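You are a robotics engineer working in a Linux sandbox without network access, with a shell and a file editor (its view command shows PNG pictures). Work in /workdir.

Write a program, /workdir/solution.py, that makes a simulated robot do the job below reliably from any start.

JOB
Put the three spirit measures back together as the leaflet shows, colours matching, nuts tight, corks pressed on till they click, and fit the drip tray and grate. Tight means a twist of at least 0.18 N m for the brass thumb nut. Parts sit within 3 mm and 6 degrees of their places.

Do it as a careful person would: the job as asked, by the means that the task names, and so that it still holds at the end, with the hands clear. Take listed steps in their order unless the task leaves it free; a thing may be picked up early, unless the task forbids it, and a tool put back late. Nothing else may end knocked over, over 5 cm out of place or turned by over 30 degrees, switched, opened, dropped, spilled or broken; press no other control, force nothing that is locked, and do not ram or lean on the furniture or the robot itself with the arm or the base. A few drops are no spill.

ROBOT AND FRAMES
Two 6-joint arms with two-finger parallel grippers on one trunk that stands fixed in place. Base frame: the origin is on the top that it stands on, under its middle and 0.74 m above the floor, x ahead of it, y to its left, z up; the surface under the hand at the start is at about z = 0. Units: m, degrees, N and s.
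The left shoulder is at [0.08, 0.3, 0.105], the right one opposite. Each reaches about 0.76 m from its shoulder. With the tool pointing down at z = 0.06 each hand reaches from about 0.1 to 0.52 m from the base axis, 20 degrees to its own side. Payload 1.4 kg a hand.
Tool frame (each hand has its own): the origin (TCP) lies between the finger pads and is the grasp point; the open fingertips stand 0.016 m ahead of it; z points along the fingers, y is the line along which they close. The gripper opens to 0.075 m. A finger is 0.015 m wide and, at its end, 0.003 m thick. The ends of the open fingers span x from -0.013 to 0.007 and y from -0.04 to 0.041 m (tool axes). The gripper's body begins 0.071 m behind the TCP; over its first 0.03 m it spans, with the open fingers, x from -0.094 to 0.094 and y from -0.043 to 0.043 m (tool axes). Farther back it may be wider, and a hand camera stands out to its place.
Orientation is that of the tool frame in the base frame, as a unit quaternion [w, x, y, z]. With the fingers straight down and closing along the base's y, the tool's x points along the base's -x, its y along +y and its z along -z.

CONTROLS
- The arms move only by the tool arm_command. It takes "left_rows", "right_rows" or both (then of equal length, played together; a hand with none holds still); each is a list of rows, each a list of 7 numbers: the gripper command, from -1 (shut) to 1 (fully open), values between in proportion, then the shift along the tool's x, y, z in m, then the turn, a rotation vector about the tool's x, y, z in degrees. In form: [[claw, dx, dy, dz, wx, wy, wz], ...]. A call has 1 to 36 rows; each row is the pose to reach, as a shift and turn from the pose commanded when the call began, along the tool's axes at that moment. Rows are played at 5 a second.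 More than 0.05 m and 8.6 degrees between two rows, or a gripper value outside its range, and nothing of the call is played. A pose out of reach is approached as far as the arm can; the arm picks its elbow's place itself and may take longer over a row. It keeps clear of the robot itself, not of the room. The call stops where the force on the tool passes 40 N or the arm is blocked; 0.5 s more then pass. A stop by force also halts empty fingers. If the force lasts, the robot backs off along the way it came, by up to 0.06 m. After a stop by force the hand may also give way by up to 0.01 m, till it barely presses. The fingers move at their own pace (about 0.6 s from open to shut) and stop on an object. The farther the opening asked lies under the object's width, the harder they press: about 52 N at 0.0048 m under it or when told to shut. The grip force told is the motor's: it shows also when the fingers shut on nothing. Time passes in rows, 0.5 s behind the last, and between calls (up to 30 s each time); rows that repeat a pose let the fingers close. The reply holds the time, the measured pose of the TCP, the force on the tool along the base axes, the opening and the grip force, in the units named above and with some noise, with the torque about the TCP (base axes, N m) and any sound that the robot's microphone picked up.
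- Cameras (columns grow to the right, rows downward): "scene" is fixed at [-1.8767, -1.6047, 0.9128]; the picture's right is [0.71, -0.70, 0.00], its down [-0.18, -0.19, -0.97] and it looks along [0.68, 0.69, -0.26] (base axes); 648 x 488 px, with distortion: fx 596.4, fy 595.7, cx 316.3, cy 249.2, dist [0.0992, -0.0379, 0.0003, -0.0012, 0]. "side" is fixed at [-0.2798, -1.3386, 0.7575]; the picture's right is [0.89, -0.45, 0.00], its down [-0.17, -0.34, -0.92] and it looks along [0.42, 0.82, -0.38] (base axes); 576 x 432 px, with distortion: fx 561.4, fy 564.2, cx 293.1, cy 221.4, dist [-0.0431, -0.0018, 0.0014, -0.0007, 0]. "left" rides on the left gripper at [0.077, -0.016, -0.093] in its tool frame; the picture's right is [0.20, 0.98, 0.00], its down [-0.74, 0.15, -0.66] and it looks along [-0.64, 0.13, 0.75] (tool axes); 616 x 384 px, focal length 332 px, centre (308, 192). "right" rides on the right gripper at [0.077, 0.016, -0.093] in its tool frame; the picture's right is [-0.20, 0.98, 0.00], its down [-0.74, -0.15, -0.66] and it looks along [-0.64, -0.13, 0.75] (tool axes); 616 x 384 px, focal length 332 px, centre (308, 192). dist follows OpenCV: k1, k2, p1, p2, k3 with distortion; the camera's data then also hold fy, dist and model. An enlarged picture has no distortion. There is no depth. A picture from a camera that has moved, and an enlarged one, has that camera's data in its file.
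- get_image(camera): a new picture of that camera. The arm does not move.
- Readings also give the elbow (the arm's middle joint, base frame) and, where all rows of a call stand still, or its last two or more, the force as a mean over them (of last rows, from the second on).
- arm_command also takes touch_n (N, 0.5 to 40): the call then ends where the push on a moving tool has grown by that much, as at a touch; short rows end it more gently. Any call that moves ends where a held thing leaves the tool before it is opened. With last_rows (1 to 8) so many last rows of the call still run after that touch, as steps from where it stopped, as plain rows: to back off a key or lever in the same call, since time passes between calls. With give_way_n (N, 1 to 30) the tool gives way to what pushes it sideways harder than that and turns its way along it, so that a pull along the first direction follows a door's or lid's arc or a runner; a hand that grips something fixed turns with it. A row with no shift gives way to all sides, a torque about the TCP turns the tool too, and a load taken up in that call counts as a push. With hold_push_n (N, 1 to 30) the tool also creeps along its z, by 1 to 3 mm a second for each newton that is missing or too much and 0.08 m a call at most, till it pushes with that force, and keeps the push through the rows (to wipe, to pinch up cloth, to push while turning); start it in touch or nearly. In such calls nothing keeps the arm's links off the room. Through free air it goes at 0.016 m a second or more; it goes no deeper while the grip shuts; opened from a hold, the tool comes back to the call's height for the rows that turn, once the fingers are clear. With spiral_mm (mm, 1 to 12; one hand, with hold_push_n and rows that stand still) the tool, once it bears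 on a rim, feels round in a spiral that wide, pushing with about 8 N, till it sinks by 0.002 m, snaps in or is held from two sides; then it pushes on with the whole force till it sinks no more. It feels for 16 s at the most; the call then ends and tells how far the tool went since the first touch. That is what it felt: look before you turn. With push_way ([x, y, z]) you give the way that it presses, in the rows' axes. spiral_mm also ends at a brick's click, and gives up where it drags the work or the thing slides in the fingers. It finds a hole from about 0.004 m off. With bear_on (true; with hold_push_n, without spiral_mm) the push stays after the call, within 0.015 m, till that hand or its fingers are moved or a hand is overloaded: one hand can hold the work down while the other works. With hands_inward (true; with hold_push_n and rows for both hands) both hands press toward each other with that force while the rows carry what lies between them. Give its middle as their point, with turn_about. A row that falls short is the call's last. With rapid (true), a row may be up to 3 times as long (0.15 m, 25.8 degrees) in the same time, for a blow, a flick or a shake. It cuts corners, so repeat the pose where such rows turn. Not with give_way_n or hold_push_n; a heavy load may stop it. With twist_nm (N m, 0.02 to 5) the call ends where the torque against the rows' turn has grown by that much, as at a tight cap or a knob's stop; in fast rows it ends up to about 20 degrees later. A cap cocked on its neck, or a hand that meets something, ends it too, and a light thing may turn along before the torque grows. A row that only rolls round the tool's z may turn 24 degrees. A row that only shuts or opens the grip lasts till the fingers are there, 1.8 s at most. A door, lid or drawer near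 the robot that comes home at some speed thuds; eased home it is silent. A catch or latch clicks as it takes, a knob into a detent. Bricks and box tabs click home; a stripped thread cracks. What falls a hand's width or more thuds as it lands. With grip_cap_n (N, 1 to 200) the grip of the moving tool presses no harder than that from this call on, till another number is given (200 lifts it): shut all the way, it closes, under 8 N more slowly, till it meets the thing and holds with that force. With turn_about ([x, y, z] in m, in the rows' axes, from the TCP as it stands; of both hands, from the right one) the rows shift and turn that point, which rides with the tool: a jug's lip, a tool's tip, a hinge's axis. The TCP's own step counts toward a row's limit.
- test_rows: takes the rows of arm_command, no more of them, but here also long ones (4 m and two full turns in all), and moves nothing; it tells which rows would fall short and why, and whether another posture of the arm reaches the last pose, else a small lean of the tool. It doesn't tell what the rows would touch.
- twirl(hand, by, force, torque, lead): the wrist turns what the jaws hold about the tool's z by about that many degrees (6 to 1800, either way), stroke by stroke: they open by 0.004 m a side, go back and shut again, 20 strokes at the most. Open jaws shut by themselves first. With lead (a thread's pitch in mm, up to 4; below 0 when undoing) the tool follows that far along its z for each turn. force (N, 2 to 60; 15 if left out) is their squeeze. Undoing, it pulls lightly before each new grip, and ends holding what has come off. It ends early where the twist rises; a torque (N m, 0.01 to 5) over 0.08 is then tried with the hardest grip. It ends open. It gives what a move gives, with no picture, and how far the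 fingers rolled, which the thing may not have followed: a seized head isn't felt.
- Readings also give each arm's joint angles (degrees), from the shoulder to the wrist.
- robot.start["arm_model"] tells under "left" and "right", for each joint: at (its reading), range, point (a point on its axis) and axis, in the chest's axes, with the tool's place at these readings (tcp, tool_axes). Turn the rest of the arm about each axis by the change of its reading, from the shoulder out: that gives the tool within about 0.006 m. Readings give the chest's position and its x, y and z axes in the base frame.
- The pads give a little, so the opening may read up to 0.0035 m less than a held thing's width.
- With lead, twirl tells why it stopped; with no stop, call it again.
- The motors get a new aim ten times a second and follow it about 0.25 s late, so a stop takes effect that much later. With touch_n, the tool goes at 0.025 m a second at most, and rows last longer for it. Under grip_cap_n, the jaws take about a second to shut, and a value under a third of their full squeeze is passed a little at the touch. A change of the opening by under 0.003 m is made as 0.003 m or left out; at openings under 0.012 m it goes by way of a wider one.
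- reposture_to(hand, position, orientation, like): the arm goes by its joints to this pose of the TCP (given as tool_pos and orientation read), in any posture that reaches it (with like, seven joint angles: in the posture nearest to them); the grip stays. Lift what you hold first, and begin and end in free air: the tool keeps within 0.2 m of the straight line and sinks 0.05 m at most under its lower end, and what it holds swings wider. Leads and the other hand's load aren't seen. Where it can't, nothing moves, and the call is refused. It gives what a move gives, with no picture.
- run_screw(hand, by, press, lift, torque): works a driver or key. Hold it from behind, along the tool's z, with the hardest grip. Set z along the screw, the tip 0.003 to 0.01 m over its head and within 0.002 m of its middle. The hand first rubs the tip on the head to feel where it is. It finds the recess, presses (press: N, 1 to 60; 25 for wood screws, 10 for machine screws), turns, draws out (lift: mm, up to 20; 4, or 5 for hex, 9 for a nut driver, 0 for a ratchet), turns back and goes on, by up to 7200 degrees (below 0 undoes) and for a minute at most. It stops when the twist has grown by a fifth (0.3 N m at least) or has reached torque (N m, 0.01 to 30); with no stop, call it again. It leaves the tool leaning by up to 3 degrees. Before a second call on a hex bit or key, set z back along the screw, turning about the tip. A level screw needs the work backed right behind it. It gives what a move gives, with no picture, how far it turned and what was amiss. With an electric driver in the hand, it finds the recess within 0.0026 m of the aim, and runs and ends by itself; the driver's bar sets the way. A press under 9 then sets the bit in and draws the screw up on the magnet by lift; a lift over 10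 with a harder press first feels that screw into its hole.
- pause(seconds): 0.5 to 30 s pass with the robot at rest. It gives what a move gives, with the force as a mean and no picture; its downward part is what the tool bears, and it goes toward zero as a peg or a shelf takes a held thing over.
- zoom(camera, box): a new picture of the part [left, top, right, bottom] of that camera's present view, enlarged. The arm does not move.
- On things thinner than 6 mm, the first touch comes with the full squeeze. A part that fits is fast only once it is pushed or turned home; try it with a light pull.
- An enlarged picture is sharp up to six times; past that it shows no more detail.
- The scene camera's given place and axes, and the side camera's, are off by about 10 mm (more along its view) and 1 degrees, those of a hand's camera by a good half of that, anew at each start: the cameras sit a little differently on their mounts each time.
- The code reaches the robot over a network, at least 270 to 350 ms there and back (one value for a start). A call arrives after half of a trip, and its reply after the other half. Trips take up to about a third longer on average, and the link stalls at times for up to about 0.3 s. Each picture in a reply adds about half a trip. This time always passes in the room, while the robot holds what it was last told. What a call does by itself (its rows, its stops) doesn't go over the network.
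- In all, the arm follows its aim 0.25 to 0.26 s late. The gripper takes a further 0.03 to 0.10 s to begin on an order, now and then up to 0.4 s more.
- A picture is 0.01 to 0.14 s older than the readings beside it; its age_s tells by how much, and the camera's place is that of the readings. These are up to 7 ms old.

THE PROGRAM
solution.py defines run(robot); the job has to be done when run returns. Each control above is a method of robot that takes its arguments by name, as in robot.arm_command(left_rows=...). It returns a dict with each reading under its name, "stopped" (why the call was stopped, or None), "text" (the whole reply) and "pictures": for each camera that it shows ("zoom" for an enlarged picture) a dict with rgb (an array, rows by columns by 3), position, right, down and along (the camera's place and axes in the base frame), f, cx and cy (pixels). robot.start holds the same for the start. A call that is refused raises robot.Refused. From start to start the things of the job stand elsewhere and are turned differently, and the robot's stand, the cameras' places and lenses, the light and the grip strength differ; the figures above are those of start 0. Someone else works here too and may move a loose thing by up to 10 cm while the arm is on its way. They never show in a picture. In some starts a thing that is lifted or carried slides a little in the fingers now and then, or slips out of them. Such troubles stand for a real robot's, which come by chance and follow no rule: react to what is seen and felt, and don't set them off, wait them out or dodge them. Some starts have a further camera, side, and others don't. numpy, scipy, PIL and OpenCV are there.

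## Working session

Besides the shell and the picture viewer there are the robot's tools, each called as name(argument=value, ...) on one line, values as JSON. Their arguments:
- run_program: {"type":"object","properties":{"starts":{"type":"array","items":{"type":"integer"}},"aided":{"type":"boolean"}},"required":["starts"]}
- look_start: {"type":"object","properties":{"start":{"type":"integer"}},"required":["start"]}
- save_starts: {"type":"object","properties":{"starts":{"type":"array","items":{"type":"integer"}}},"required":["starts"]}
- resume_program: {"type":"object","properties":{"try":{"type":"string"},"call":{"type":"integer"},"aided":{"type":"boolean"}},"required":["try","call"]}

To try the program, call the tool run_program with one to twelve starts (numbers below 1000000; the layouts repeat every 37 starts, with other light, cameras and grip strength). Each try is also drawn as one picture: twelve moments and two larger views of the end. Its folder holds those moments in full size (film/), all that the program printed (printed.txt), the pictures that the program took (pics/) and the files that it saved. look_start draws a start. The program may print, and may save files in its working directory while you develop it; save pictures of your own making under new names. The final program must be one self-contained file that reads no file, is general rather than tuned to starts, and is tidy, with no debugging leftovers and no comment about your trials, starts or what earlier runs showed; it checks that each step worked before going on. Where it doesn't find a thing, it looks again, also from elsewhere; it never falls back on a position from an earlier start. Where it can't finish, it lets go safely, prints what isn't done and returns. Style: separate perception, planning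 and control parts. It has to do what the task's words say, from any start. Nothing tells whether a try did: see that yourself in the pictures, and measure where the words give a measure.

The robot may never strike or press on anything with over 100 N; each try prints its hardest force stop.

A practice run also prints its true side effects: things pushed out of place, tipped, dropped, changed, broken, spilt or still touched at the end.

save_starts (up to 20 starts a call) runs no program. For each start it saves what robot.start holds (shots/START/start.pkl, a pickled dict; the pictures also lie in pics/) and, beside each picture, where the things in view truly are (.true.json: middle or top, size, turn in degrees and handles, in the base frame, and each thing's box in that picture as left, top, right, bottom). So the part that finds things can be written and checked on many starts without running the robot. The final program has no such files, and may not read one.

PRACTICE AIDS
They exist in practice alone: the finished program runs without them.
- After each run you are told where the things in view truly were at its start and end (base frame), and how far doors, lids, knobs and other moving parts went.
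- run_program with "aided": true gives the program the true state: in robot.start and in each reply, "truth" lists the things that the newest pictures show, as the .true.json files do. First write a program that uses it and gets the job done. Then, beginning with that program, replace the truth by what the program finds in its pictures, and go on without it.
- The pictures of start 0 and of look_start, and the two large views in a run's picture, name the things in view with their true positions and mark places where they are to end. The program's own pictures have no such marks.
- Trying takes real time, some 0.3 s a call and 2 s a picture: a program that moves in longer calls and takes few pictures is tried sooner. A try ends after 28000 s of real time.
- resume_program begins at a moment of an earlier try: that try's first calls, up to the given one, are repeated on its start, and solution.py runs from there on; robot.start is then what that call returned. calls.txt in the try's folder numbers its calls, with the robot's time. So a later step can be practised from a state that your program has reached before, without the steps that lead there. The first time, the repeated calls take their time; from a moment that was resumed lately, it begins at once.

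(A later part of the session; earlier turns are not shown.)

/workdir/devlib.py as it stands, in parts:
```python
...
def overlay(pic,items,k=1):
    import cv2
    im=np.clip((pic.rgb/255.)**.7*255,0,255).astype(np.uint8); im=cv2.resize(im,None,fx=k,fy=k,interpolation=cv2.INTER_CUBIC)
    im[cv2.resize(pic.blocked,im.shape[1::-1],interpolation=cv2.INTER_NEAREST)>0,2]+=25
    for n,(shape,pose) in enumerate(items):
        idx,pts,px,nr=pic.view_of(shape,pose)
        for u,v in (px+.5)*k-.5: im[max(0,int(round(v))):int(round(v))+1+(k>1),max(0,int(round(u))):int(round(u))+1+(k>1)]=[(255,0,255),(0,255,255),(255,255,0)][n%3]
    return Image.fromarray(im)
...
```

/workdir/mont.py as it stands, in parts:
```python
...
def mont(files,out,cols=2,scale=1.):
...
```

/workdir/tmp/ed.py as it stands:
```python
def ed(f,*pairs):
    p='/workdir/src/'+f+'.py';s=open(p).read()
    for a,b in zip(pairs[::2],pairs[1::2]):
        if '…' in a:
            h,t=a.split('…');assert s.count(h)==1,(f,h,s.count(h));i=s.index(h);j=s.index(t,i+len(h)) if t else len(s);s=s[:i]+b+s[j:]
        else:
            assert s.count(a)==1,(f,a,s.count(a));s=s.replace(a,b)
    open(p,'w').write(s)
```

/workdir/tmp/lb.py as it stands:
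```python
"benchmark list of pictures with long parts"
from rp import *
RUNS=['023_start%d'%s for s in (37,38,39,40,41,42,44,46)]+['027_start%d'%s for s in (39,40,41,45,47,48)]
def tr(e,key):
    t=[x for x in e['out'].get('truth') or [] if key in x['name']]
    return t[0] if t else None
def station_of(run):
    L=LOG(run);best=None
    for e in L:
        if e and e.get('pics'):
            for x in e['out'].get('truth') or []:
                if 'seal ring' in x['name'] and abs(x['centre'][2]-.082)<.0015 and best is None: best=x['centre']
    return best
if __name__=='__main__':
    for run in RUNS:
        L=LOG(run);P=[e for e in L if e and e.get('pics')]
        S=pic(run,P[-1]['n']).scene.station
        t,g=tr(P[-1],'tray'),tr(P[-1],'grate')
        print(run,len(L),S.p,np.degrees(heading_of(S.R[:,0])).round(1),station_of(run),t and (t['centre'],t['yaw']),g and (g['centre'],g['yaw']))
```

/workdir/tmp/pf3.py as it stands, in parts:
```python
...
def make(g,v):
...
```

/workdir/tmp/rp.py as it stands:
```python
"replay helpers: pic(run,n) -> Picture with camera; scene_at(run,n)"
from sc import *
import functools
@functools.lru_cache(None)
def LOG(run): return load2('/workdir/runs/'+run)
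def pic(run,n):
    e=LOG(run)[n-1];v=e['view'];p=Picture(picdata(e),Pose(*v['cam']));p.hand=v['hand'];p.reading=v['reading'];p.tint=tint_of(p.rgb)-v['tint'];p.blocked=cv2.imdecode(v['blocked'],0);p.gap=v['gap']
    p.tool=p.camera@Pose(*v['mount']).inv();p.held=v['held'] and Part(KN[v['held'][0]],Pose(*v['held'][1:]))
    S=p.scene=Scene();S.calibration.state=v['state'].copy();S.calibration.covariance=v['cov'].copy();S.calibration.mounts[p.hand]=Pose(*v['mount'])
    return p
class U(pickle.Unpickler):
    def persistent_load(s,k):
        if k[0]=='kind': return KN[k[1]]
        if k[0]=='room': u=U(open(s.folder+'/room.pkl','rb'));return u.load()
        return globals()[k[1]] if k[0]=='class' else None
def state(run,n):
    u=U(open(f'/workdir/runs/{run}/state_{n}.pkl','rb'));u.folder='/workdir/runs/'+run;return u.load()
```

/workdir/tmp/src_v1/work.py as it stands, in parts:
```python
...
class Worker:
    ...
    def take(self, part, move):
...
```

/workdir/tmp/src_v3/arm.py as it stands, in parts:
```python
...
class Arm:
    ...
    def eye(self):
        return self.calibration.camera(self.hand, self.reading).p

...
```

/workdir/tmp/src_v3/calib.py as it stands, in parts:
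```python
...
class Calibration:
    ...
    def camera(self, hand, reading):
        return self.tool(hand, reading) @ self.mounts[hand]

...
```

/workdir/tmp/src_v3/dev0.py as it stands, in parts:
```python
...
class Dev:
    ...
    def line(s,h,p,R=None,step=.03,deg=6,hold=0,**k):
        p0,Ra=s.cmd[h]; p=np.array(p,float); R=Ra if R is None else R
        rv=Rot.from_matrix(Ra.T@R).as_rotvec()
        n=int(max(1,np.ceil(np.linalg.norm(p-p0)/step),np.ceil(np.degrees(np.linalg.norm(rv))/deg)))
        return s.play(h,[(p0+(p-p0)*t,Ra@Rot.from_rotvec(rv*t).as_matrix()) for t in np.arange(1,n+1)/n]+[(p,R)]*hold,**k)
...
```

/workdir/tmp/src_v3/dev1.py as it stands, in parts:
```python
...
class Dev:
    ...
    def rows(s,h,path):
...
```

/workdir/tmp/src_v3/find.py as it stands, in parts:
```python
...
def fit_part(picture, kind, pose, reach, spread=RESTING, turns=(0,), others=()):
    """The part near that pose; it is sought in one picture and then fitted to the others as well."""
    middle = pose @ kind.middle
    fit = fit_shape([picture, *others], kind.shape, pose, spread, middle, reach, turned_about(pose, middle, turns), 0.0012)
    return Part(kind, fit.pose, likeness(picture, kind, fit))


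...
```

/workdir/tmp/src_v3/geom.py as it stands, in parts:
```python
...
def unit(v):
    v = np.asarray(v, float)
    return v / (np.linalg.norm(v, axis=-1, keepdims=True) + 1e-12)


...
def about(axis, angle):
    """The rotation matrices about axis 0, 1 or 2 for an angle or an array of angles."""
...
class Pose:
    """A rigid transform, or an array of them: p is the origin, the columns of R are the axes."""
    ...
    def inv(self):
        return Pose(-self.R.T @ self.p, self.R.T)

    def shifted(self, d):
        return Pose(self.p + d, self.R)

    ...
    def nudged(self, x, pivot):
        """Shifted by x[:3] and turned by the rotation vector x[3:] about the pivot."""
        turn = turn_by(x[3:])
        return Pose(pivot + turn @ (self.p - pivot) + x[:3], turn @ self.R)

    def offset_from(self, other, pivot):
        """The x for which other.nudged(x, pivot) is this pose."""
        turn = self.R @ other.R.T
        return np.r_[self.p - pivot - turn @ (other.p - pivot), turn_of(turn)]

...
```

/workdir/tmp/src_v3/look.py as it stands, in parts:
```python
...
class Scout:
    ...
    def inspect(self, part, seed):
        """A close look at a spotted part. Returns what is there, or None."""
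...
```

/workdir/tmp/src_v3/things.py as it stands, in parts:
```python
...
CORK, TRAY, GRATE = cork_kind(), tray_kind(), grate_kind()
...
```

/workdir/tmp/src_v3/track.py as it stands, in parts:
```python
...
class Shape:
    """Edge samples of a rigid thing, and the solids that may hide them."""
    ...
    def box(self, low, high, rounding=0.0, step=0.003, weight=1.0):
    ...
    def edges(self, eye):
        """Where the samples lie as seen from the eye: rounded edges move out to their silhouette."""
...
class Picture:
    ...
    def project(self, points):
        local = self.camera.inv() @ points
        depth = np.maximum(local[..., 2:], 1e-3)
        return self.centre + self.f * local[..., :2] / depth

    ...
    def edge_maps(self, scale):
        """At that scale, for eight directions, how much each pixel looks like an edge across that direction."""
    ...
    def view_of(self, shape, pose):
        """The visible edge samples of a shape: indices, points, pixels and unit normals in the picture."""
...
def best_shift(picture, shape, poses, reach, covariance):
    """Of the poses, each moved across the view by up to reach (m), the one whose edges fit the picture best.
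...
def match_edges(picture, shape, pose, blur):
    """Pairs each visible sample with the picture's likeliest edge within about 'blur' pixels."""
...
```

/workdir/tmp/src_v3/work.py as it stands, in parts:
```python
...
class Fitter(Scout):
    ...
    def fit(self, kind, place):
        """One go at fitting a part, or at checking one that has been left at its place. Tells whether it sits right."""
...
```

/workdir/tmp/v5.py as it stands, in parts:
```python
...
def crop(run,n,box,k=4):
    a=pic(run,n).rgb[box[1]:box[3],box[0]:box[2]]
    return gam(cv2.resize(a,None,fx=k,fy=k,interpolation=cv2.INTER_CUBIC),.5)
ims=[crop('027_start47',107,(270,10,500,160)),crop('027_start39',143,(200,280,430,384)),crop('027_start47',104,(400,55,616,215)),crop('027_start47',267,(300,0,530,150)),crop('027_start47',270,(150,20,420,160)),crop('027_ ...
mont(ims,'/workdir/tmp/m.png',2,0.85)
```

```bash
cd /workdir/tmp; cat > e1.py <<'E'
from ed import ed
ed('track','def best_shift(…def match_edges',
'''def best_shifts(picture, shape, poses, reach, covariance, cells=24):
    """The poses, each moved across the view by up to reach (m) to where its edges fit the picture best; the best first.

    Along the line of sight they are put where the covariance of the place makes it likeliest."""
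    shown = picture.view_of(shape, poses[0])[1]
    local = picture.camera.inv() @ (shown.mean(0) if len(shown) else poses[0].p)
    depth = max(0.03, local[2])
    across = np.c_[np.eye(2), -local[:2] / depth] @ picture.camera.R.T
    to_space = covariance @ across.T @ np.linalg.inv(across @ covariance @ across.T)
    span = reach * picture.f / depth
    scale = 0.75 ** max(0, round(np.log(cells / span) / np.log(0.75)))
    k = int(span * scale) + 1
    grid = np.mgrid[-k:k + 1, -k:k + 1].reshape(2, -1).T
    shifts, liking = grid @ to_space.T * depth / picture.f / scale, 1 - 0.1 * (grid ** 2).sum(1) / k ** 2
    steps = (shifts @ picture.camera.R).T[:, :, None].astype(np.float32)
    maps = np.pad(picture.edge_maps(scale), ((0, 0), (1, 1), (1, 1)), constant_values=0.15)
    found = [(0.0, poses[0])]
    for pose in poses:
        index, points, _, normals = picture.view_of(shape, pose)
        if len(index) >= 8:
            x, y, z = (picture.camera.inv() @ points).T[:, None].astype(np.float32) + steps
            zoom = np.float32(scale * picture.f) / z.clip(0.01)
            u, v = ((along * zoom + np.float32((middle + 0.5) * scale + 1)).clip(0, size - 1).astype(np.int32)
                    for along, middle, size in zip((x, y), picture.centre, maps.shape[:0:-1]))
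            bins = np.round(np.arctan2(normals[:, 1], normals[:, 0]) * 8 / np.pi).astype(np.int32) % 8
            weights = shape.rows[index, 7].astype(np.float32)
            score = maps.take((bins * maps.shape[1] + v) * maps.shape[2] + u) @ weights * liking / (weights.sum() + 10)
            found.append((score.max(), pose.shifted(shifts[score.argmax()])))
    return [pose for _, pose in sorted(found, key=lambda pair: -pair[0])]


''',
'def fit_shape(…    for share in',
'''def covariance_of(spread):
    spread = np.asarray(spread, float)
    return spread if spread.ndim == 2 else np.diag(spread ** 2)


def fit_shape(pictures, shape, guess, spread, pivot=None, reach=0.003, starts=None, blur=0.0015):
    """Fits a shape's pose to pictures. The guess holds within 'spread' (six deviations or their covariance).

    It first seeks as far as 'reach' round the starts, or round the guess."""
    covariance = covariance_of(spread)
    pose = best_shifts(pictures[0], shape, starts or [guess], reach, covariance[:3, :3])[0]
    if reach > 0.015:
        pose = best_shifts(pictures[0], shape, [pose], reach / 3, covariance[:3, :3])[0]
    return refine(pictures, shape, pose, guess, covariance, guess.p if pivot is None else pivot, blur)


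def seek_shape(pictures, shape, guess, spread, pivot, reach):
    """Like fit_shape, for a shape that fits fairly well in wrong poses too: many poses within the spread compete."""
    covariance = covariance_of(spread)
    nudges = np.random.default_rng(0).multivariate_normal(np.zeros(6), covariance, 120) * np.linspace(0, 1.6, 120)[:, None]
    starts = [guess.nudged(x * (1, 1, 1, 1, 1, 1), pivot) for x in nudges]
    fits = [refine(pictures, shape, pose, guess, covariance, pivot, 0.0015)
            for picture in pictures for pose in best_shifts(picture, shape, starts, reach, covariance[:3, :3], 12)[:6]]
    misses = np.array([fit.pose.offset_from(guess, pivot) for fit in fits])
    unlikely = (misses @ np.linalg.inv(covariance) * misses).sum(1)
    return fits[np.argmax([fit.support for fit in fits] - 0.003 * unlikely)]


def refine(pictures, shape, pose, guess, covariance, pivot, blur):
    """Draws the shape's edges from that pose onto those of the pictures, minding the guess and its covariance."""
    prior = np.linalg.inv(covariance)
''')
E
python3 e1.py; cat > dims.py <<'E'
from lb import *
def tray_shape(x=.0272,y=.11,top=.0173,bead=.0013,draft=0.,inset=.003,floor=.003,low=.0013,corner=.005,wf=.5):
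    s=Shape()
    s.box((-x+draft,-y+draft,0),(x-draft,y-draft,floor),rounding=low,weight=0)
    for d in (1,-1):
        s.box((d*(x-bead-draft/2)-bead,-y,0),(d*(x-bead-draft/2)+bead,y,top),rounding=bead,weight=0)
        s.box((-x,d*(y-bead-draft/2)-bead,0),(x,d*(y-bead-draft/2)+bead,top),rounding=bead,weight=0)
        for ins,z,r,w in ((bead,top-bead,bead,1),(low+draft,low,low,1),(inset,floor,0,wf)):
            s.line((d*(x-ins),-.104,z),(d*(x-ins),.104,z),r,.004,w)
            s.line((-.021,d*(y-ins),z),(.021,d*(y-ins),z),r,.002,w*1.5)
    return s
def grate_shape(pitch=.01018,half=.00255,y=.1055,top=.0128,fy=.042,fl=.0118,ft=.0015,fh=.026,cy=.1,ct=.00175,cz=.01):
    s=Shape()
    for x in np.arange(-2,3)*pitch:
        s.box((x-half,-y,.01),(x+half,y,top),weight=0)
        for d in (1,-1):
            s.line((x+d*half,-.103,top),(x+d*half,.103,top),step=.006)
            s.line((x-.0018,d*y,top),(x+.0018,d*y,top),weight=2)
    for c in (fy,-fy): s.box((-ft,c-fl,top),(ft,c+fl,fh),step=.0021,weight=1.5)
    for c in (cy,0,-cy):
        for d in (1,-1): s.line((-.021,c+d*ct,cz),(.021,c+d*ct,cz),step=.002)
    return s
STN={37:(.345,-.15,0),38:(.345,-.15,0),39:(.345,-.15,0),40:(.35,-.145,45),41:(.345,.15,0),42:(.345,.15,0),44:(.295,.1,0),46:(.345,.15,0),45:(.345,-.15,0),47:(.345,-.15,0),48:(.295,-.1,0)}
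def true_station(run):
    x,y,a=STN[int(run[-2:])];return Pose((x,y,0),about(2,np.radians(a)))
def true_pose(t,kind):
    R=about(2,np.radians(t['yaw']+90));return Pose(np.array(t['centre'])-R@kind.middle,R)
def cases(key,kind):
    "pictures in which the part is well in view: run,n,truth"
    for run in RUNS:
        for e in LOG(run)[60:]:
            if e and e.get('pics') and tr(e,key):
                t=tr(e,key);v=e['view'];S=Pose((*v['state'][:2],0),about(2,v['state'][2]));P=S@true_station(run).inv()@true_pose(t,kind)
                cam=Pose(*v['cam']);pp=list(e['pics'].values())[0];l=cam.inv()@(P@kind.cells);uv=l[:,:2]/l[:,2:]*pp['f']+(pp['cx'],pp['cy'])
                share=((l[:,2]>0)&(uv>0).all(1)&(uv<(616,384)).all(1)).mean()
                if share>.45 and np.linalg.norm(l.mean(0))<.33: yield run,e['n'],t,P,share,v['held'] and v['held'][0]
if __name__=='__main__':
    out={}
    for key,kind in (('tray',TRAY),('grate',GRATE)):
        out[key]=[(run,n,t,(P.p,P.R),share,held) for run,n,t,P,share,held in cases(key,kind)];print(key,len(out[key]))
        print([(c[0][1:3]+c[0][-2:],c[1],round(c[4],1)) for c in out[key] if c[4]>.85 and c[2]['tilt']==0 and not c[5]])
    pickle.dump(out,open('lcases.pkl','wb'))
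E
python3 dims.py
```

```text
tray 367
[('2337', 1180, np.float64(0.9)), ('2337', 1181, np.float64(0.9)), ('2337', 1303, np.float64(1.0)), ('2339', 1238, np.float64(1.0)), ('2339', 1239, np.float64(1.0)), ('2339', 1242, np.float64(1.0)), ('2340', 61, np.float64(0.9)), ('2346', 1194, np.float64(1.0)), ('2346', 1195, np.float64(1.0)), ('2346', 1308, np.float64(1.0)), ('2739', 120, np.float64(1.0)), ('2739', 121, np.float64(1.0)), ('2739', 124, np.float64(1.0)), ('2739', 189, np.float64(1.0)), ('2739', 190, np.float64(1.0)), ('2739', 259, np.float64(1.0)), ('2740', 72, np.float64(0.9)), ('2740', 106, np.float64(0.9)), ('2740', 107, np.float64(0.9)), ('2740', 110, np.float64(0.9)), ('2740', 135, np.float64(1.0)), ('2740', 136, np.float64(0.9)), ('2740', 180, np.float64(1.0)), ('2740', 184, np.float64(0.9)), ('2741', 119, np.float64(0.9)), ('2741', 120, np.float64(0.9)), ('2745', 107, np.float64(0.9)), ('2745', 144, np.float64(1.0)), ('2745', 149, np.float64(0.9)), ('2745', 151, np.float64(0.9)), ('2745', 154, np.float64(0.9)), ('2745', 158, np.float64(1.0)), ('2745', 184, np.float64(1.0)), ('2745', 185, np.float64(1.0)), ('2745', 270, np.float64(1.0)), ('2745', 275, np.float64(0.9)), ('2745', 279, np.float64(0.9)), ('2745', 283, np.float64(1.0)), ('2745', 343, np.float64(1.0)), ('2745', 348, np.float64(0.9)), ('2745', 351, np.float64(0.9)), ('2745', 353, np.float64(0.9)), ('2745', 432, np.float64(0.9)), ('2745', 434, np.float64(0.9)), ('2745', 439, np.float64(0.9)), ('2745', 442, np.float64(1.0)), ('2745', 485, np.float64(0.9)), ('2745', 488, np.float64(0.9)), ('2745', 490, np.float64(0.9)), ('2745', 493, np.float64(1.0)), ('2745', 563, np.float64(1.0)), ('2745', 566, np.float64(0.9)), ('2745', 571, np.float64(0.9)), ('2745', 575, np.float64(0.9)), ('2745', 661, np.float64(0.9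)), ('2747', 103, np.float64(1.0)), ('2747', 104, np.float64(1.0)), ('2747', 107, np.float64(1.0)), ('2747', 111, np.float64(1.0)), ('2747', 112, np.float64(1.0)), ('2748', 157, np.float64(0.9)), ('2748', 225, np.float64(1.0)), ('2748', 233, np.float64(1.0)), ('2748', 235, np.float64(1.0)), ('2748', 238, np.float64(1.0)), ('2748', 258, np.float64(1.0)), ('2748', 260, np.float64(1.0)), ('2748', 271, np.float64(1.0)), ('2748', 282, np.float64(1.0)), ('2748', 293, np.float64(1.0)), ('2748', 304, np.float64(1.0)), ('2748', 316, np.float64(1.0)), ('2748', 317, np.float64(1.0))]
grate 248
[('2337', 1247, np.float64(0.9)), ('2337', 1248, np.float64(0.9)), ('2337', 1251, np.float64(1.0)), ('2337', 1303, np.float64(1.0)), ('2338', 65, np.float64(0.9)), ('2338', 621, np.float64(1.0)), ('2338', 757, np.float64(1.0)), ('2339', 1131, np.float64(1.0)), ('2339', 1373, np.float64(1.0)), ('2339', 1374, np.float64(0.9)), ('2339', 1377, np.float64(1.0)), ('2346', 1262, np.float64(1.0)), ('2346', 1263, np.float64(1.0)), ('2346', 1266, np.float64(1.0)), ('2346', 1308, np.float64(1.0)), ('2739', 193, np.float64(0.9)), ('2739', 194, np.float64(0.9)), ('2739', 197, np.float64(1.0)), ('2739', 259, np.float64(1.0)), ('2740', 139, np.float64(1.0)), ('2740', 140, np.float64(1.0)), ('2740', 143, np.float64(1.0)), ('2740', 180, np.float64(1.0)), ('2740', 184, np.float64(0.9)), ('2745', 188, np.float64(1.0)), ('2745', 189, np.float64(1.0)), ('2745', 192, np.float64(1.0)), ('2745', 661, np.float64(0.9)), ('2747', 266, np.float64(1.0)), ('2747', 267, np.float64(1.0)), ('2747', 270, np.float64(1.0)), ('2747', 357, np.float64(1.0)), ('2748', 160, np.float64(1.0)), ('2748', 161, np.float64(1.0)), ('2748', 164, np.float64(1.0)), ('2748', 225, np.float64(1.0)), ('2748', 228, np.float64(0.9)), ('2748', 233, np.float64(0.9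)), ('2748', 235, np.float64(1.0)), ('2748', 238, np.float64(1.0)), ('2748', 316, np.float64(1.0)), ('2748', 317, np.float64(1.0))]
```

```bash
cd /workdir/tmp; cat > dims2.py <<'E'
from dims import *
import inspect,time
C=pickle.load(open('lcases.pkl','rb'))
def get(key,names):
    out=[]
    for run,n,t,P,share,held in C[key]:
        if (run[1:3]+run[-2:],n) in names: out.append((run,n,pic(run,n),Pose(*P)))
    return out
def tune(key,make,names,free,kind):
    par={k:v.default for k,v in inspect.signature(make).parameters.items()}
    cs=get(key,names);poses=[]
    for run,n,p,P in cs:
        t0=time.time();f=seek_shape([p],make(),P,[.012,.012,.006,.03,.03,.04],P@kind.middle,.03);poses.append(f.pose);print(run,n,round(f.support,2),f.count,f.pose.offset_from(P,P.p)*np.repeat((1000,57.3),3),round(time.time()-t0,2))
    for it in range(6):
        sh=make(**par);A=np.zeros((len(free),)*2);b=np.zeros(len(free));sup=[]
        for i,(run,n,p,P) in enumerate(cs):
            f=refine([p],sh,poses[i],poses[i],np.diag([.01]*3+[.05]*3)**2,poses[i].p,.0008);poses[i]=f.pose;sup.append(f.support)
            idx,pts,px,nr,off,odds=match_edges(p,sh,f.pose,1.5 if it<3 else 1.)
            eye=f.pose.inv()@p.camera.p
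            Js=[((p.project(f.pose@make(**{**par,k:par[k]+1e-6}).edges(eye)[idx])-px)*nr).sum(1)/1e-6 for k in free]
            Jp=[((p.project(f.pose.nudged(np.eye(6)[j]*1e-6,f.pose.p)@sh.edges(eye)[idx])-px)*nr).sum(1)/1e-6 for j in range(6)]
            w=np.sqrt(odds);Js=np.array(Js).T*w[:,None];Jp=np.array(Jp).T*w[:,None];r=off*w
            Q,_=np.linalg.qr(Jp);Js-=Q@(Q.T@Js);r-=Q@(Q.T@r);A+=Js.T@Js;b+=Js.T@r
        d=np.linalg.solve(A+np.eye(len(free))/.0005**2,b)
        for k,x in zip(free,d): par[k]+=x
        print(round(np.mean(sup),3),{k:round(par[k]*1000,2) for k in free})
    ims=[overlay(p,[(make(**par),poses[i])],2) for i,(run,n,p,P) in enumerate(cs)][:6];mont(ims,'/workdir/tmp/m.png',2,.8)
if sys.argv[1]=='tray':
    tune('tray',tray_shape,[('2337',1181),('2339',1239),('2339',1242),('2346',1195),('2739',121),('2739',124),('2739',190),('2740',107),('2740',110),('2741',120),('2747',104),('2747',107),('2747',112),('2745',185),('2745',158),('2748',157),('2745',151)],'x top bead draft inset floor low'.split(),TRAY)
else:
    tune('grate',grate_shape,[('2337',1248),('2337',1251),('2339',1374),('2339',1377),('2346',1263),('2346',1266),('2739',194),('2739',197),('2740',140),('2740',143),('2745',189),('2745',192),('2747',267),('2747',270),('2748',161),('2748',164)],'pitch half fy fl ft fh cy ct cz'.split(),GRATE)
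E
python3 dims2.py grate; python3 dims2.py tray
```

```text
023_start37 1248 0.74 466 [-2.8376 -0.4112 -3.5773  0.6381 -0.3194  0.8705] 0.71
023_start37 1251 0.56 469 [ -0.2181   0.5259 -15.8149  -0.0024  -3.0349   1.549 ] 0.83
023_start39 1374 0.5 474 [-3.6805 -0.6539 -6.312   2.4485 -2.6331  1.2965] 0.91
023_start39 1377 0.43 423 [29.0072  6.8717 19.604  -0.4374  2.1242  1.4892] 0.85
023_start46 1263 0.7 500 [-1.0328 -2.2857 -1.1022 -0.1209  0.1428  0.2308] 0.95
023_start46 1266 0.41 391 [26.4155  3.8253 19.0607 -0.2295  1.1413  0.6556] 0.96
027_start39 194 0.6 478 [ 1.4281 -6.5768 -0.056   0.3973 -2.75    0.8843] 0.96
027_start39 197 0.47 481 [ 8.304  12.9815 -5.8157  1.0987  1.4836 -0.0821] 0.89
027_start40 140 0.79 497 [-3.2204 -4.1305 -1.2875  0.0543  0.0104  0.7582] 0.94
027_start40 143 0.55 478 [-1.024  -6.8747  0.1173  0.7759 -0.0054  0.3302] 0.92
027_start45 189 0.69 490 [-1.0415 -5.5211  1.933   0.7433  0.5291  0.1308] 0.85
027_start45 192 0.52 455 [-2.0278 -6.2154  1.1662 -0.1263  1.4923 -0.1912] 0.83
027_start47 267 0.72 509 [-6.8448 -5.036  -3.2686  0.029   1.6651  0.232 ] 0.95
027_start47 270 0.5 405 [-14.8837  10.3097  -8.8119  -1.2849  -1.2429   0.4936] 0.53
027_start48 161 0.7 492 [ 5.478  -0.1956 -4.036  -0.9366  0.0328  0.8021] 0.86
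027_start48 164 0.44 492 [ -1.1525   7.1373 -10.0703   0.6041   0.5469  -1.1205] 0.58
0.596 {'pitch': np.float64(10.21), 'half': np.float64(2.6), 'fy': np.float64(42.07), 'fl': np.float64(11.77), 'ft': np.float64(1.49), 'fh': np.float64(25.97), 'cy': np.float64(100.06), 'ct': np.float64(1.83), 'cz': np.float64(9.82)}
0.601 {'pitch': np.float64(10.22), 'half': np.float64(2.62), 'fy': np.float64(42.13), 'fl': np.float64(11.72), 'ft': np.float64(1.5), 'fh': np.float64(25.96), 'cy': np.float64(100.02), 'ct': np.float64(1.9), 'cz': np.float64(9.63)}
0.602 {'pitch': np.float64(10.22), 'half': np.float64(2.63), 'fy': np.float64(42.18), 'fl': np.float64(11.67), 'ft': np.float64(1.5), 'fh': np.float64(25.96), 'cy': np.float64(99.9), 'ct': np.float64(1.97), 'cz': np.float64(9.46)}
0.612 {'pitch': np.float64(10.24), 'half': np.float64(2.65), 'fy': np.float64(42.23), 'fl': np.float64(11.64), 'ft': np.float64(1.48), 'fh': np.float64(26.02), 'cy': np.float64(99.89), 'ct': np.float64(2.01), 'cz': np.float64(9.37)}
0.613 {'pitch': np.float64(10.26), 'half': np.float64(2.66), 'fy': np.float64(42.24), 'fl': np.float64(11.57), 'ft': np.float64(1.48), 'fh': np.float64(26.03), 'cy': np.float64(99.76), 'ct': np.float64(2.03), 'cz': np.float64(9.36)}
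0.617 {'pitch': np.float64(10.27), 'half': np.float64(2.67), 'fy': np.float64(42.25), 'fl': np.float64(11.49), 'ft': np.float64(1.47), 'fh': np.float64(26.04), 'cy': np.float64(99.63), 'ct': np.float64(2.08), 'cz': np.float64(9.35)}
023_start37 1181 0.75 356 [-0.0266  1.4251 -5.1976  0.0054 -0.2192 -0.3812] 0.72
023_start39 1239 0.82 490 [ 0.4975  1.122  -3.2781 -1.5352  2.1897 -0.0001] 0.91
023_start39 1242 0.6 251 [ 1.3411 -0.9728 -3.9466  0.18    0.0414 -0.1677] 0.44
023_start46 1195 0.63 452 [-1.5445 -2.7184 -7.1717 -0.3078  0.5716  0.0787] 0.54
027_start39 121 0.76 377 [-0.6541  3.079  -3.9141  0.7793 -0.5261  0.4789] 0.69
027_start39 124 0.58 238 [ 0.2342  2.644  -4.1736  0.6713 -0.015   0.0738] 0.46
027_start39 190 0.51 236 [ 2.6047  4.8207  0.5679 -0.1422 -0.2805  0.2737] 0.36
027_start40 107 0.78 362 [  5.8673   2.8695 -11.3397   2.1384   1.1989  -0.4897] 0.59
027_start40 110 0.73 378 [-1.5805  5.4517 -0.9134  0.4803 -0.0824 -0.5626] 0.66
027_start41 120 0.71 351 [ 6.2431 -0.0298  9.3506 -0.118  -2.2938  0.086 ] 0.6
027_start45 151 0.5 358 [-2.8927  0.8725  2.3044  0.8535 -1.2561  0.2745] 0.68
027_start45 158 0.53 309 [-2.0457  1.8866 -0.1215 -0.041  -3.5325 -0.1986] 0.62
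027_start45 185 0.44 336 [ 2.1867 -0.2328 -0.1728  0.4835 -0.5686  0.6601] 0.62
027_start47 104 0.79 474 [-3.1819 -1.8513  0.5327 -4.923   2.5164 -0.5319] 0.57
027_start47 107 0.43 271 [-1.6982  0.2162 -1.0592  0.3035  0.9309 -1.1306] 0.42
027_start47 112 0.64 485 [-4.2084  2.1102 -0.9069  2.8756  0.862  -0.4544] 0.86
027_start48 157 0.61 280 [ 0.9211 -5.7332 -0.6888  0.0417 -0.2348 -0.7435] 0.38
0.642 {'x': np.float64(27.17), 'top': np.float64(17.59), 'bead': np.float64(1.17), 'draft': np.float64(0.06), 'inset': np.float64(2.93), 'floor': np.float64(3.58), 'low': np.float64(1.04)}
0.675 {'x': np.float64(27.14), 'top': np.float64(17.69), 'bead': np.float64(1.11), 'draft': np.float64(0.09), 'inset': np.float64(2.89), 'floor': np.float64(3.82), 'low': np.float64(1.08)}
0.679 {'x': np.float64(27.13), 'top': np.float64(17.87), 'bead': np.float64(1.06), 'draft': np.float64(0.12), 'inset': np.float64(2.86), 'floor': np.float64(4.1), 'low': np.float64(1.3)}
0.686 {'x': np.float64(27.13), 'top': np.float64(18.05), 'bead': np.float64(1.06), 'draft': np.float64(0.11), 'inset': np.float64(2.82), 'floor': np.float64(4.27), 'low': np.float64(1.6)}
0.686 {'x': np.float64(27.13), 'top': np.float64(18.22), 'bead': np.float64(1.05), 'draft': np.float64(0.09), 'inset': np.float64(2.79), 'floor': np.float64(4.42), 'low': np.float64(1.9)}
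0.686 {'x': np.float64(27.12), 'top': np.float64(18.38), 'bead': np.float64(1.04), 'draft': np.float64(0.07), 'inset': np.float64(2.77), 'floor': np.float64(4.57), 'low': np.float64(2.16)}
```

```bash
cd /workdir/tmp; cat > v6.py <<'E'
from dims import *
C=pickle.load(open('lcases.pkl','rb'))
ims=[]
for run,n,t,P,share,held in C['grate']:
    if (run[1:3]+run[-2:],n) in [('2337',1251),('2339',1377),('2747',270),('2748',164)]:
        p=pic(run,n);P=Pose(*P);sh=grate_shape()
        f=seek_shape([p],sh,P,[.012,.012,.006,.03,.03,.04],P@GRATE.middle,.03)
        o=fit_part(p,GRATE,P,.018)
        g=refine([p],sh,o.pose,P,np.diag([.012,.012,.006,.03,.03,.04])**2,P.p,.001)
        print(f.support,o.trust,g.support,g.pose.offset_from(P,P.p)*np.repeat((1000,57.3),3))
        ims.append(overlay(p,[(sh,f.pose),(sh,g.pose)],2).crop((0,0,1232,500)))
mont(ims,'/workdir/tmp/m.png',1,1)
E
python3 v6.py
```

```text
0.5570522505310025 0.7648941358924097 0.7285973386895955 [-4.6679 -2.5605 -1.9327  0.466   0.8277  1.062 ]
0.4297437033537022 0.7652782281351693 0.7430133662461501 [-0.857  -2.4321 -0.2349 -0.1012  0.2529  1.3717]
0.5044095464074767 0.7688759205281535 0.7157992394078947 [-3.6175 -1.9855 -1.2304 -0.2609  0.7395  0.4436]
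0.44207449366383195 0.6952259665932353 0.6719544490478538 [ 5.8757  1.819  -0.7937  0.0857 -0.3018  0.8378]
```

```bash
cd /workdir/tmp; cat > e2.py <<'E'
from ed import ed
ed('track','    nudges = np.random.default_rng(0)…    misses =',
'''    nudges = np.random.default_rng(0).multivariate_normal(np.zeros(6), covariance, 60) * np.linspace(0, 1.5, 60)[:, None]
    sight = unit(pivot - pictures[0].camera.p)
    starts = [guess.nudged(np.r_[sight * (x[:3] @ sight), x[3:]], pivot) for x in nudges]
    fits = [refine(pictures, shape, pose, guess, covariance, pivot, 0.0015)
            for pose in best_shifts(pictures[0], shape, starts, reach, covariance[:3, :3])[:8]]
''','covariance, cells=24)','covariance)','np.log(cells / span)','np.log(24 / span)')
E
python3 e2.py; sed -i 's/P@kind.middle,.03)/P@kind.middle,.022)/' dims2.py; python3 dims2.py grate
```

```text
023_start37 1248 0.74 465 [-3.052   0.2314 -2.924   0.5103 -0.131   0.7722] 1.22
023_start37 1251 0.74 466 [-2.9166 -2.2421 -2.7901 -0.0852  0.746   0.1994] 1.19
023_start39 1374 0.77 477 [-2.3146 -3.0118 -0.4848 -0.6095  0.9506  0.345 ] 1.17
023_start39 1377 0.77 457 [ 0.9951 -1.8898 -1.0789 -0.6728  0.0859  0.341 ] 1.11
023_start46 1263 0.7 509 [ 0.5362 -3.3797 -3.4161 -0.138  -0.4484  0.2079] 1.26
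023_start46 1266 0.7 448 [-1.7323 -1.7893 -0.481  -0.1241  0.7119  0.5567] 1.26
027_start39 194 0.78 465 [ 5.1247 -4.0123  3.0701 -0.4537 -0.7504  0.3952] 1.2
027_start39 197 0.74 478 [ 7.6732  0.4326  5.751  -0.225  -1.2647  0.9337] 1.43
027_start40 140 0.79 497 [-3.2739 -4.0908 -1.1704  0.069   0.0447  0.7492] 1.56
027_start40 143 0.72 485 [-1.6255 -6.5941  1.626  -1.1372  0.4047  0.2056] 1.46
027_start45 189 0.73 491 [-0.2362 -5.28    3.9301  0.82   -1.2639  0.3097] 1.67
027_start45 192 0.67 457 [-0.0986 -4.4411  2.4861 -1.6063  0.9525  0.0485] 1.25
027_start47 267 0.74 520 [-4.7095 -0.8296 -4.0676 -0.5255  2.1383  0.1992] 1.56
027_start47 270 0.72 457 [-3.6625 -1.9857 -1.2026 -0.2359  0.7357  0.4729] 1.5
027_start48 161 0.7 492 [ 6.1096 -0.2233 -4.8814 -0.3231 -0.2894  1.2407] 1.49
027_start48 164 0.69 480 [ 5.5659  1.9287 -0.7373  0.0712  0.0724  0.9223] 1.56
0.731 {'pitch': np.float64(10.22), 'half': np.float64(2.67), 'fy': np.float64(42.1), 'fl': np.float64(11.67), 'ft': np.float64(1.4), 'fh': np.float64(26.02), 'cy': np.float64(99.96), 'ct': np.float64(1.82), 'cz': np.float64(10.13)}
0.745 {'pitch': np.float64(10.24), 'half': np.float64(2.68), 'fy': np.float64(42.23), 'fl': np.float64(11.52), 'ft': np.float64(1.39), 'fh': np.float64(26.02), 'cy': np.float64(99.95), 'ct': np.float64(1.86), 'cz': np.float64(10.19)}
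0.749 {'pitch': np.float64(10.25), 'half': np.float64(2.69), 'fy': np.float64(42.36), 'fl': np.float64(11.35), 'ft': np.float64(1.38), 'fh': np.float64(26.01), 'cy': np.float64(99.94), 'ct': np.float64(1.87), 'cz': np.float64(10.28)}
0.757 {'pitch': np.float64(10.26), 'half': np.float64(2.69), 'fy': np.float64(42.43), 'fl': np.float64(11.22), 'ft': np.float64(1.36), 'fh': np.float64(26.03), 'cy': np.float64(100.02), 'ct': np.float64(1.9), 'cz': np.float64(10.22)}
0.764 {'pitch': np.float64(10.27), 'half': np.float64(2.7), 'fy': np.float64(42.5), 'fl': np.float64(11.1), 'ft': np.float64(1.36), 'fh': np.float64(26.03), 'cy': np.float64(100.08), 'ct': np.float64(1.91), 'cz': np.float64(10.24)}
0.768 {'pitch': np.float64(10.27), 'half': np.float64(2.7), 'fy': np.float64(42.55), 'fl': np.float64(11.03), 'ft': np.float64(1.38), 'fh': np.float64(26.02), 'cy': np.float64(100.13), 'ct': np.float64(1.93), 'cz': np.float64(10.21)}
```

```bash
cd /workdir/tmp; sed -i 's/pitch=.01018,half=.00255,y=.1055,top=.0128,fy=.042,fl=.0118,ft=.0015,fh=.026,cy=.1,ct=.00175,cz=.01/pitch=.01028,half=.0027,y=.1055,top=.0128,fy=.04255,fl=.011,ft=.0014,fh=.026,cy=.1002,ct=.00195,cz=.0102/; s/x=.0272,y=.11,top=.0173,bead=.0013,draft=0.,inset=.003,floor=.003,low=.0013/x=.0271,y=.11,top=.0172,bead=.001,draft=0.,inset=.0028,floor=.0034,low=.001/' dims.py; sed -i "s/'x top bead draft inset floor low'/'x bead draft inset floor low'/" dims2.py; python3 dims2.py grate | tail -2;python3 dims2.py tray | tail -23
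```

```text
0.771 {'pitch': np.float64(10.28), 'half': np.float64(2.7), 'fy': np.float64(42.64), 'fl': np.float64(10.91), 'ft': np.float64(1.42), 'fh': np.float64(26.04), 'cy': np.float64(100.57), 'ct': np.float64(1.92), 'cz': np.float64(10.04)}
0.772 {'pitch': np.float64(10.28), 'half': np.float64(2.7), 'fy': np.float64(42.63), 'fl': np.float64(10.91), 'ft': np.float64(1.42), 'fh': np.float64(26.04), 'cy': np.float64(100.59), 'ct': np.float64(1.94), 'cz': np.float64(10.01)}
023_start37 1181 0.84 356 [ 0.4654  1.604  -6.346  -0.2467 -0.6373 -0.412 ] 0.82
023_start39 1239 0.78 511 [-0.3493  0.9811 -4.6499 -2.3311  1.1531 -0.0109] 1.22
023_start39 1242 0.7 252 [ 1.9966 -0.8898 -4.4448 -0.0438 -0.1181 -0.2807] 0.75
023_start46 1195 0.79 428 [-1.9171 -0.01   -8.5594  0.3506  0.4827 -0.0292] 1.16
027_start39 121 0.83 380 [ 1.2109  2.5005 -5.4218 -0.0309  0.1269  0.1675] 0.83
027_start39 124 0.7 234 [ 2.4311  2.6777 -4.615   0.4381  0.1754 -0.0319] 0.47
027_start39 190 0.65 228 [ 2.6698 -0.0844  0.3267  0.172  -0.3323  0.3165] 0.65
027_start40 107 0.78 353 [-2.4524  3.4726 -4.1408 -0.2488  0.8808 -0.4427] 0.75
027_start40 110 0.79 371 [-3.8494  5.2815 -1.0139  0.1874  0.1916 -0.3878] 0.91
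027_start41 120 0.81 353 [ 7.2994  1.202   7.7562 -0.4833 -2.5345 -0.1924] 0.74
027_start45 151 0.56 365 [-3.1834 -2.9967  0.8717  1.2949 -0.5482  0.2272] 0.91
027_start45 158 0.53 301 [-2.1689  3.8993  0.2676 -0.1589 -2.0445 -0.3215] 0.71
027_start45 185 0.48 341 [ 2.6263 -0.1994 -0.8341  1.0045 -0.3264  0.8908] 0.78
027_start47 104 0.76 442 [-1.5171 -0.065  -2.1152  2.3535  1.5917 -0.616 ] 1.16
027_start47 107 0.58 289 [ 1.2439  2.0243 -2.8007  0.707   1.1479 -0.3138] 0.82
027_start47 112 0.73 486 [-2.0406  2.1667 -3.0469  0.4117  0.8855 -0.4676] 0.94
027_start48 157 0.69 281 [ 1.684  -6.952  -1.8425  0.5914 -0.7148 -0.03  ] 0.73
0.71 {'x': np.float64(27.13), 'bead': np.float64(0.96), 'draft': np.float64(0.07), 'inset': np.float64(2.86), 'floor': np.float64(3.59), 'low': np.float64(1.07)}
0.714 {'x': np.float64(27.15), 'bead': np.float64(0.94), 'draft': np.float64(0.12), 'inset': np.float64(2.92), 'floor': np.float64(3.68), 'low': np.float64(1.03)}
0.714 {'x': np.float64(27.17), 'bead': np.float64(0.94), 'draft': np.float64(0.16), 'inset': np.float64(2.96), 'floor': np.float64(3.73), 'low': np.float64(0.96)}
0.714 {'x': np.float64(27.17), 'bead': np.float64(0.95), 'draft': np.float64(0.18), 'inset': np.float64(2.97), 'floor': np.float64(3.82), 'low': np.float64(0.87)}
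0.714 {'x': np.float64(27.17), 'bead': np.float64(0.96), 'draft': np.float64(0.2), 'inset': np.float64(2.98), 'floor': np.float64(3.88), 'low': np.float64(0.84)}
0.713 {'x': np.float64(27.18), 'bead': np.float64(0.96), 'draft': np.float64(0.21), 'inset': np.float64(2.98), 'floor': np.float64(3.92), 'low': np.float64(0.82)}
```

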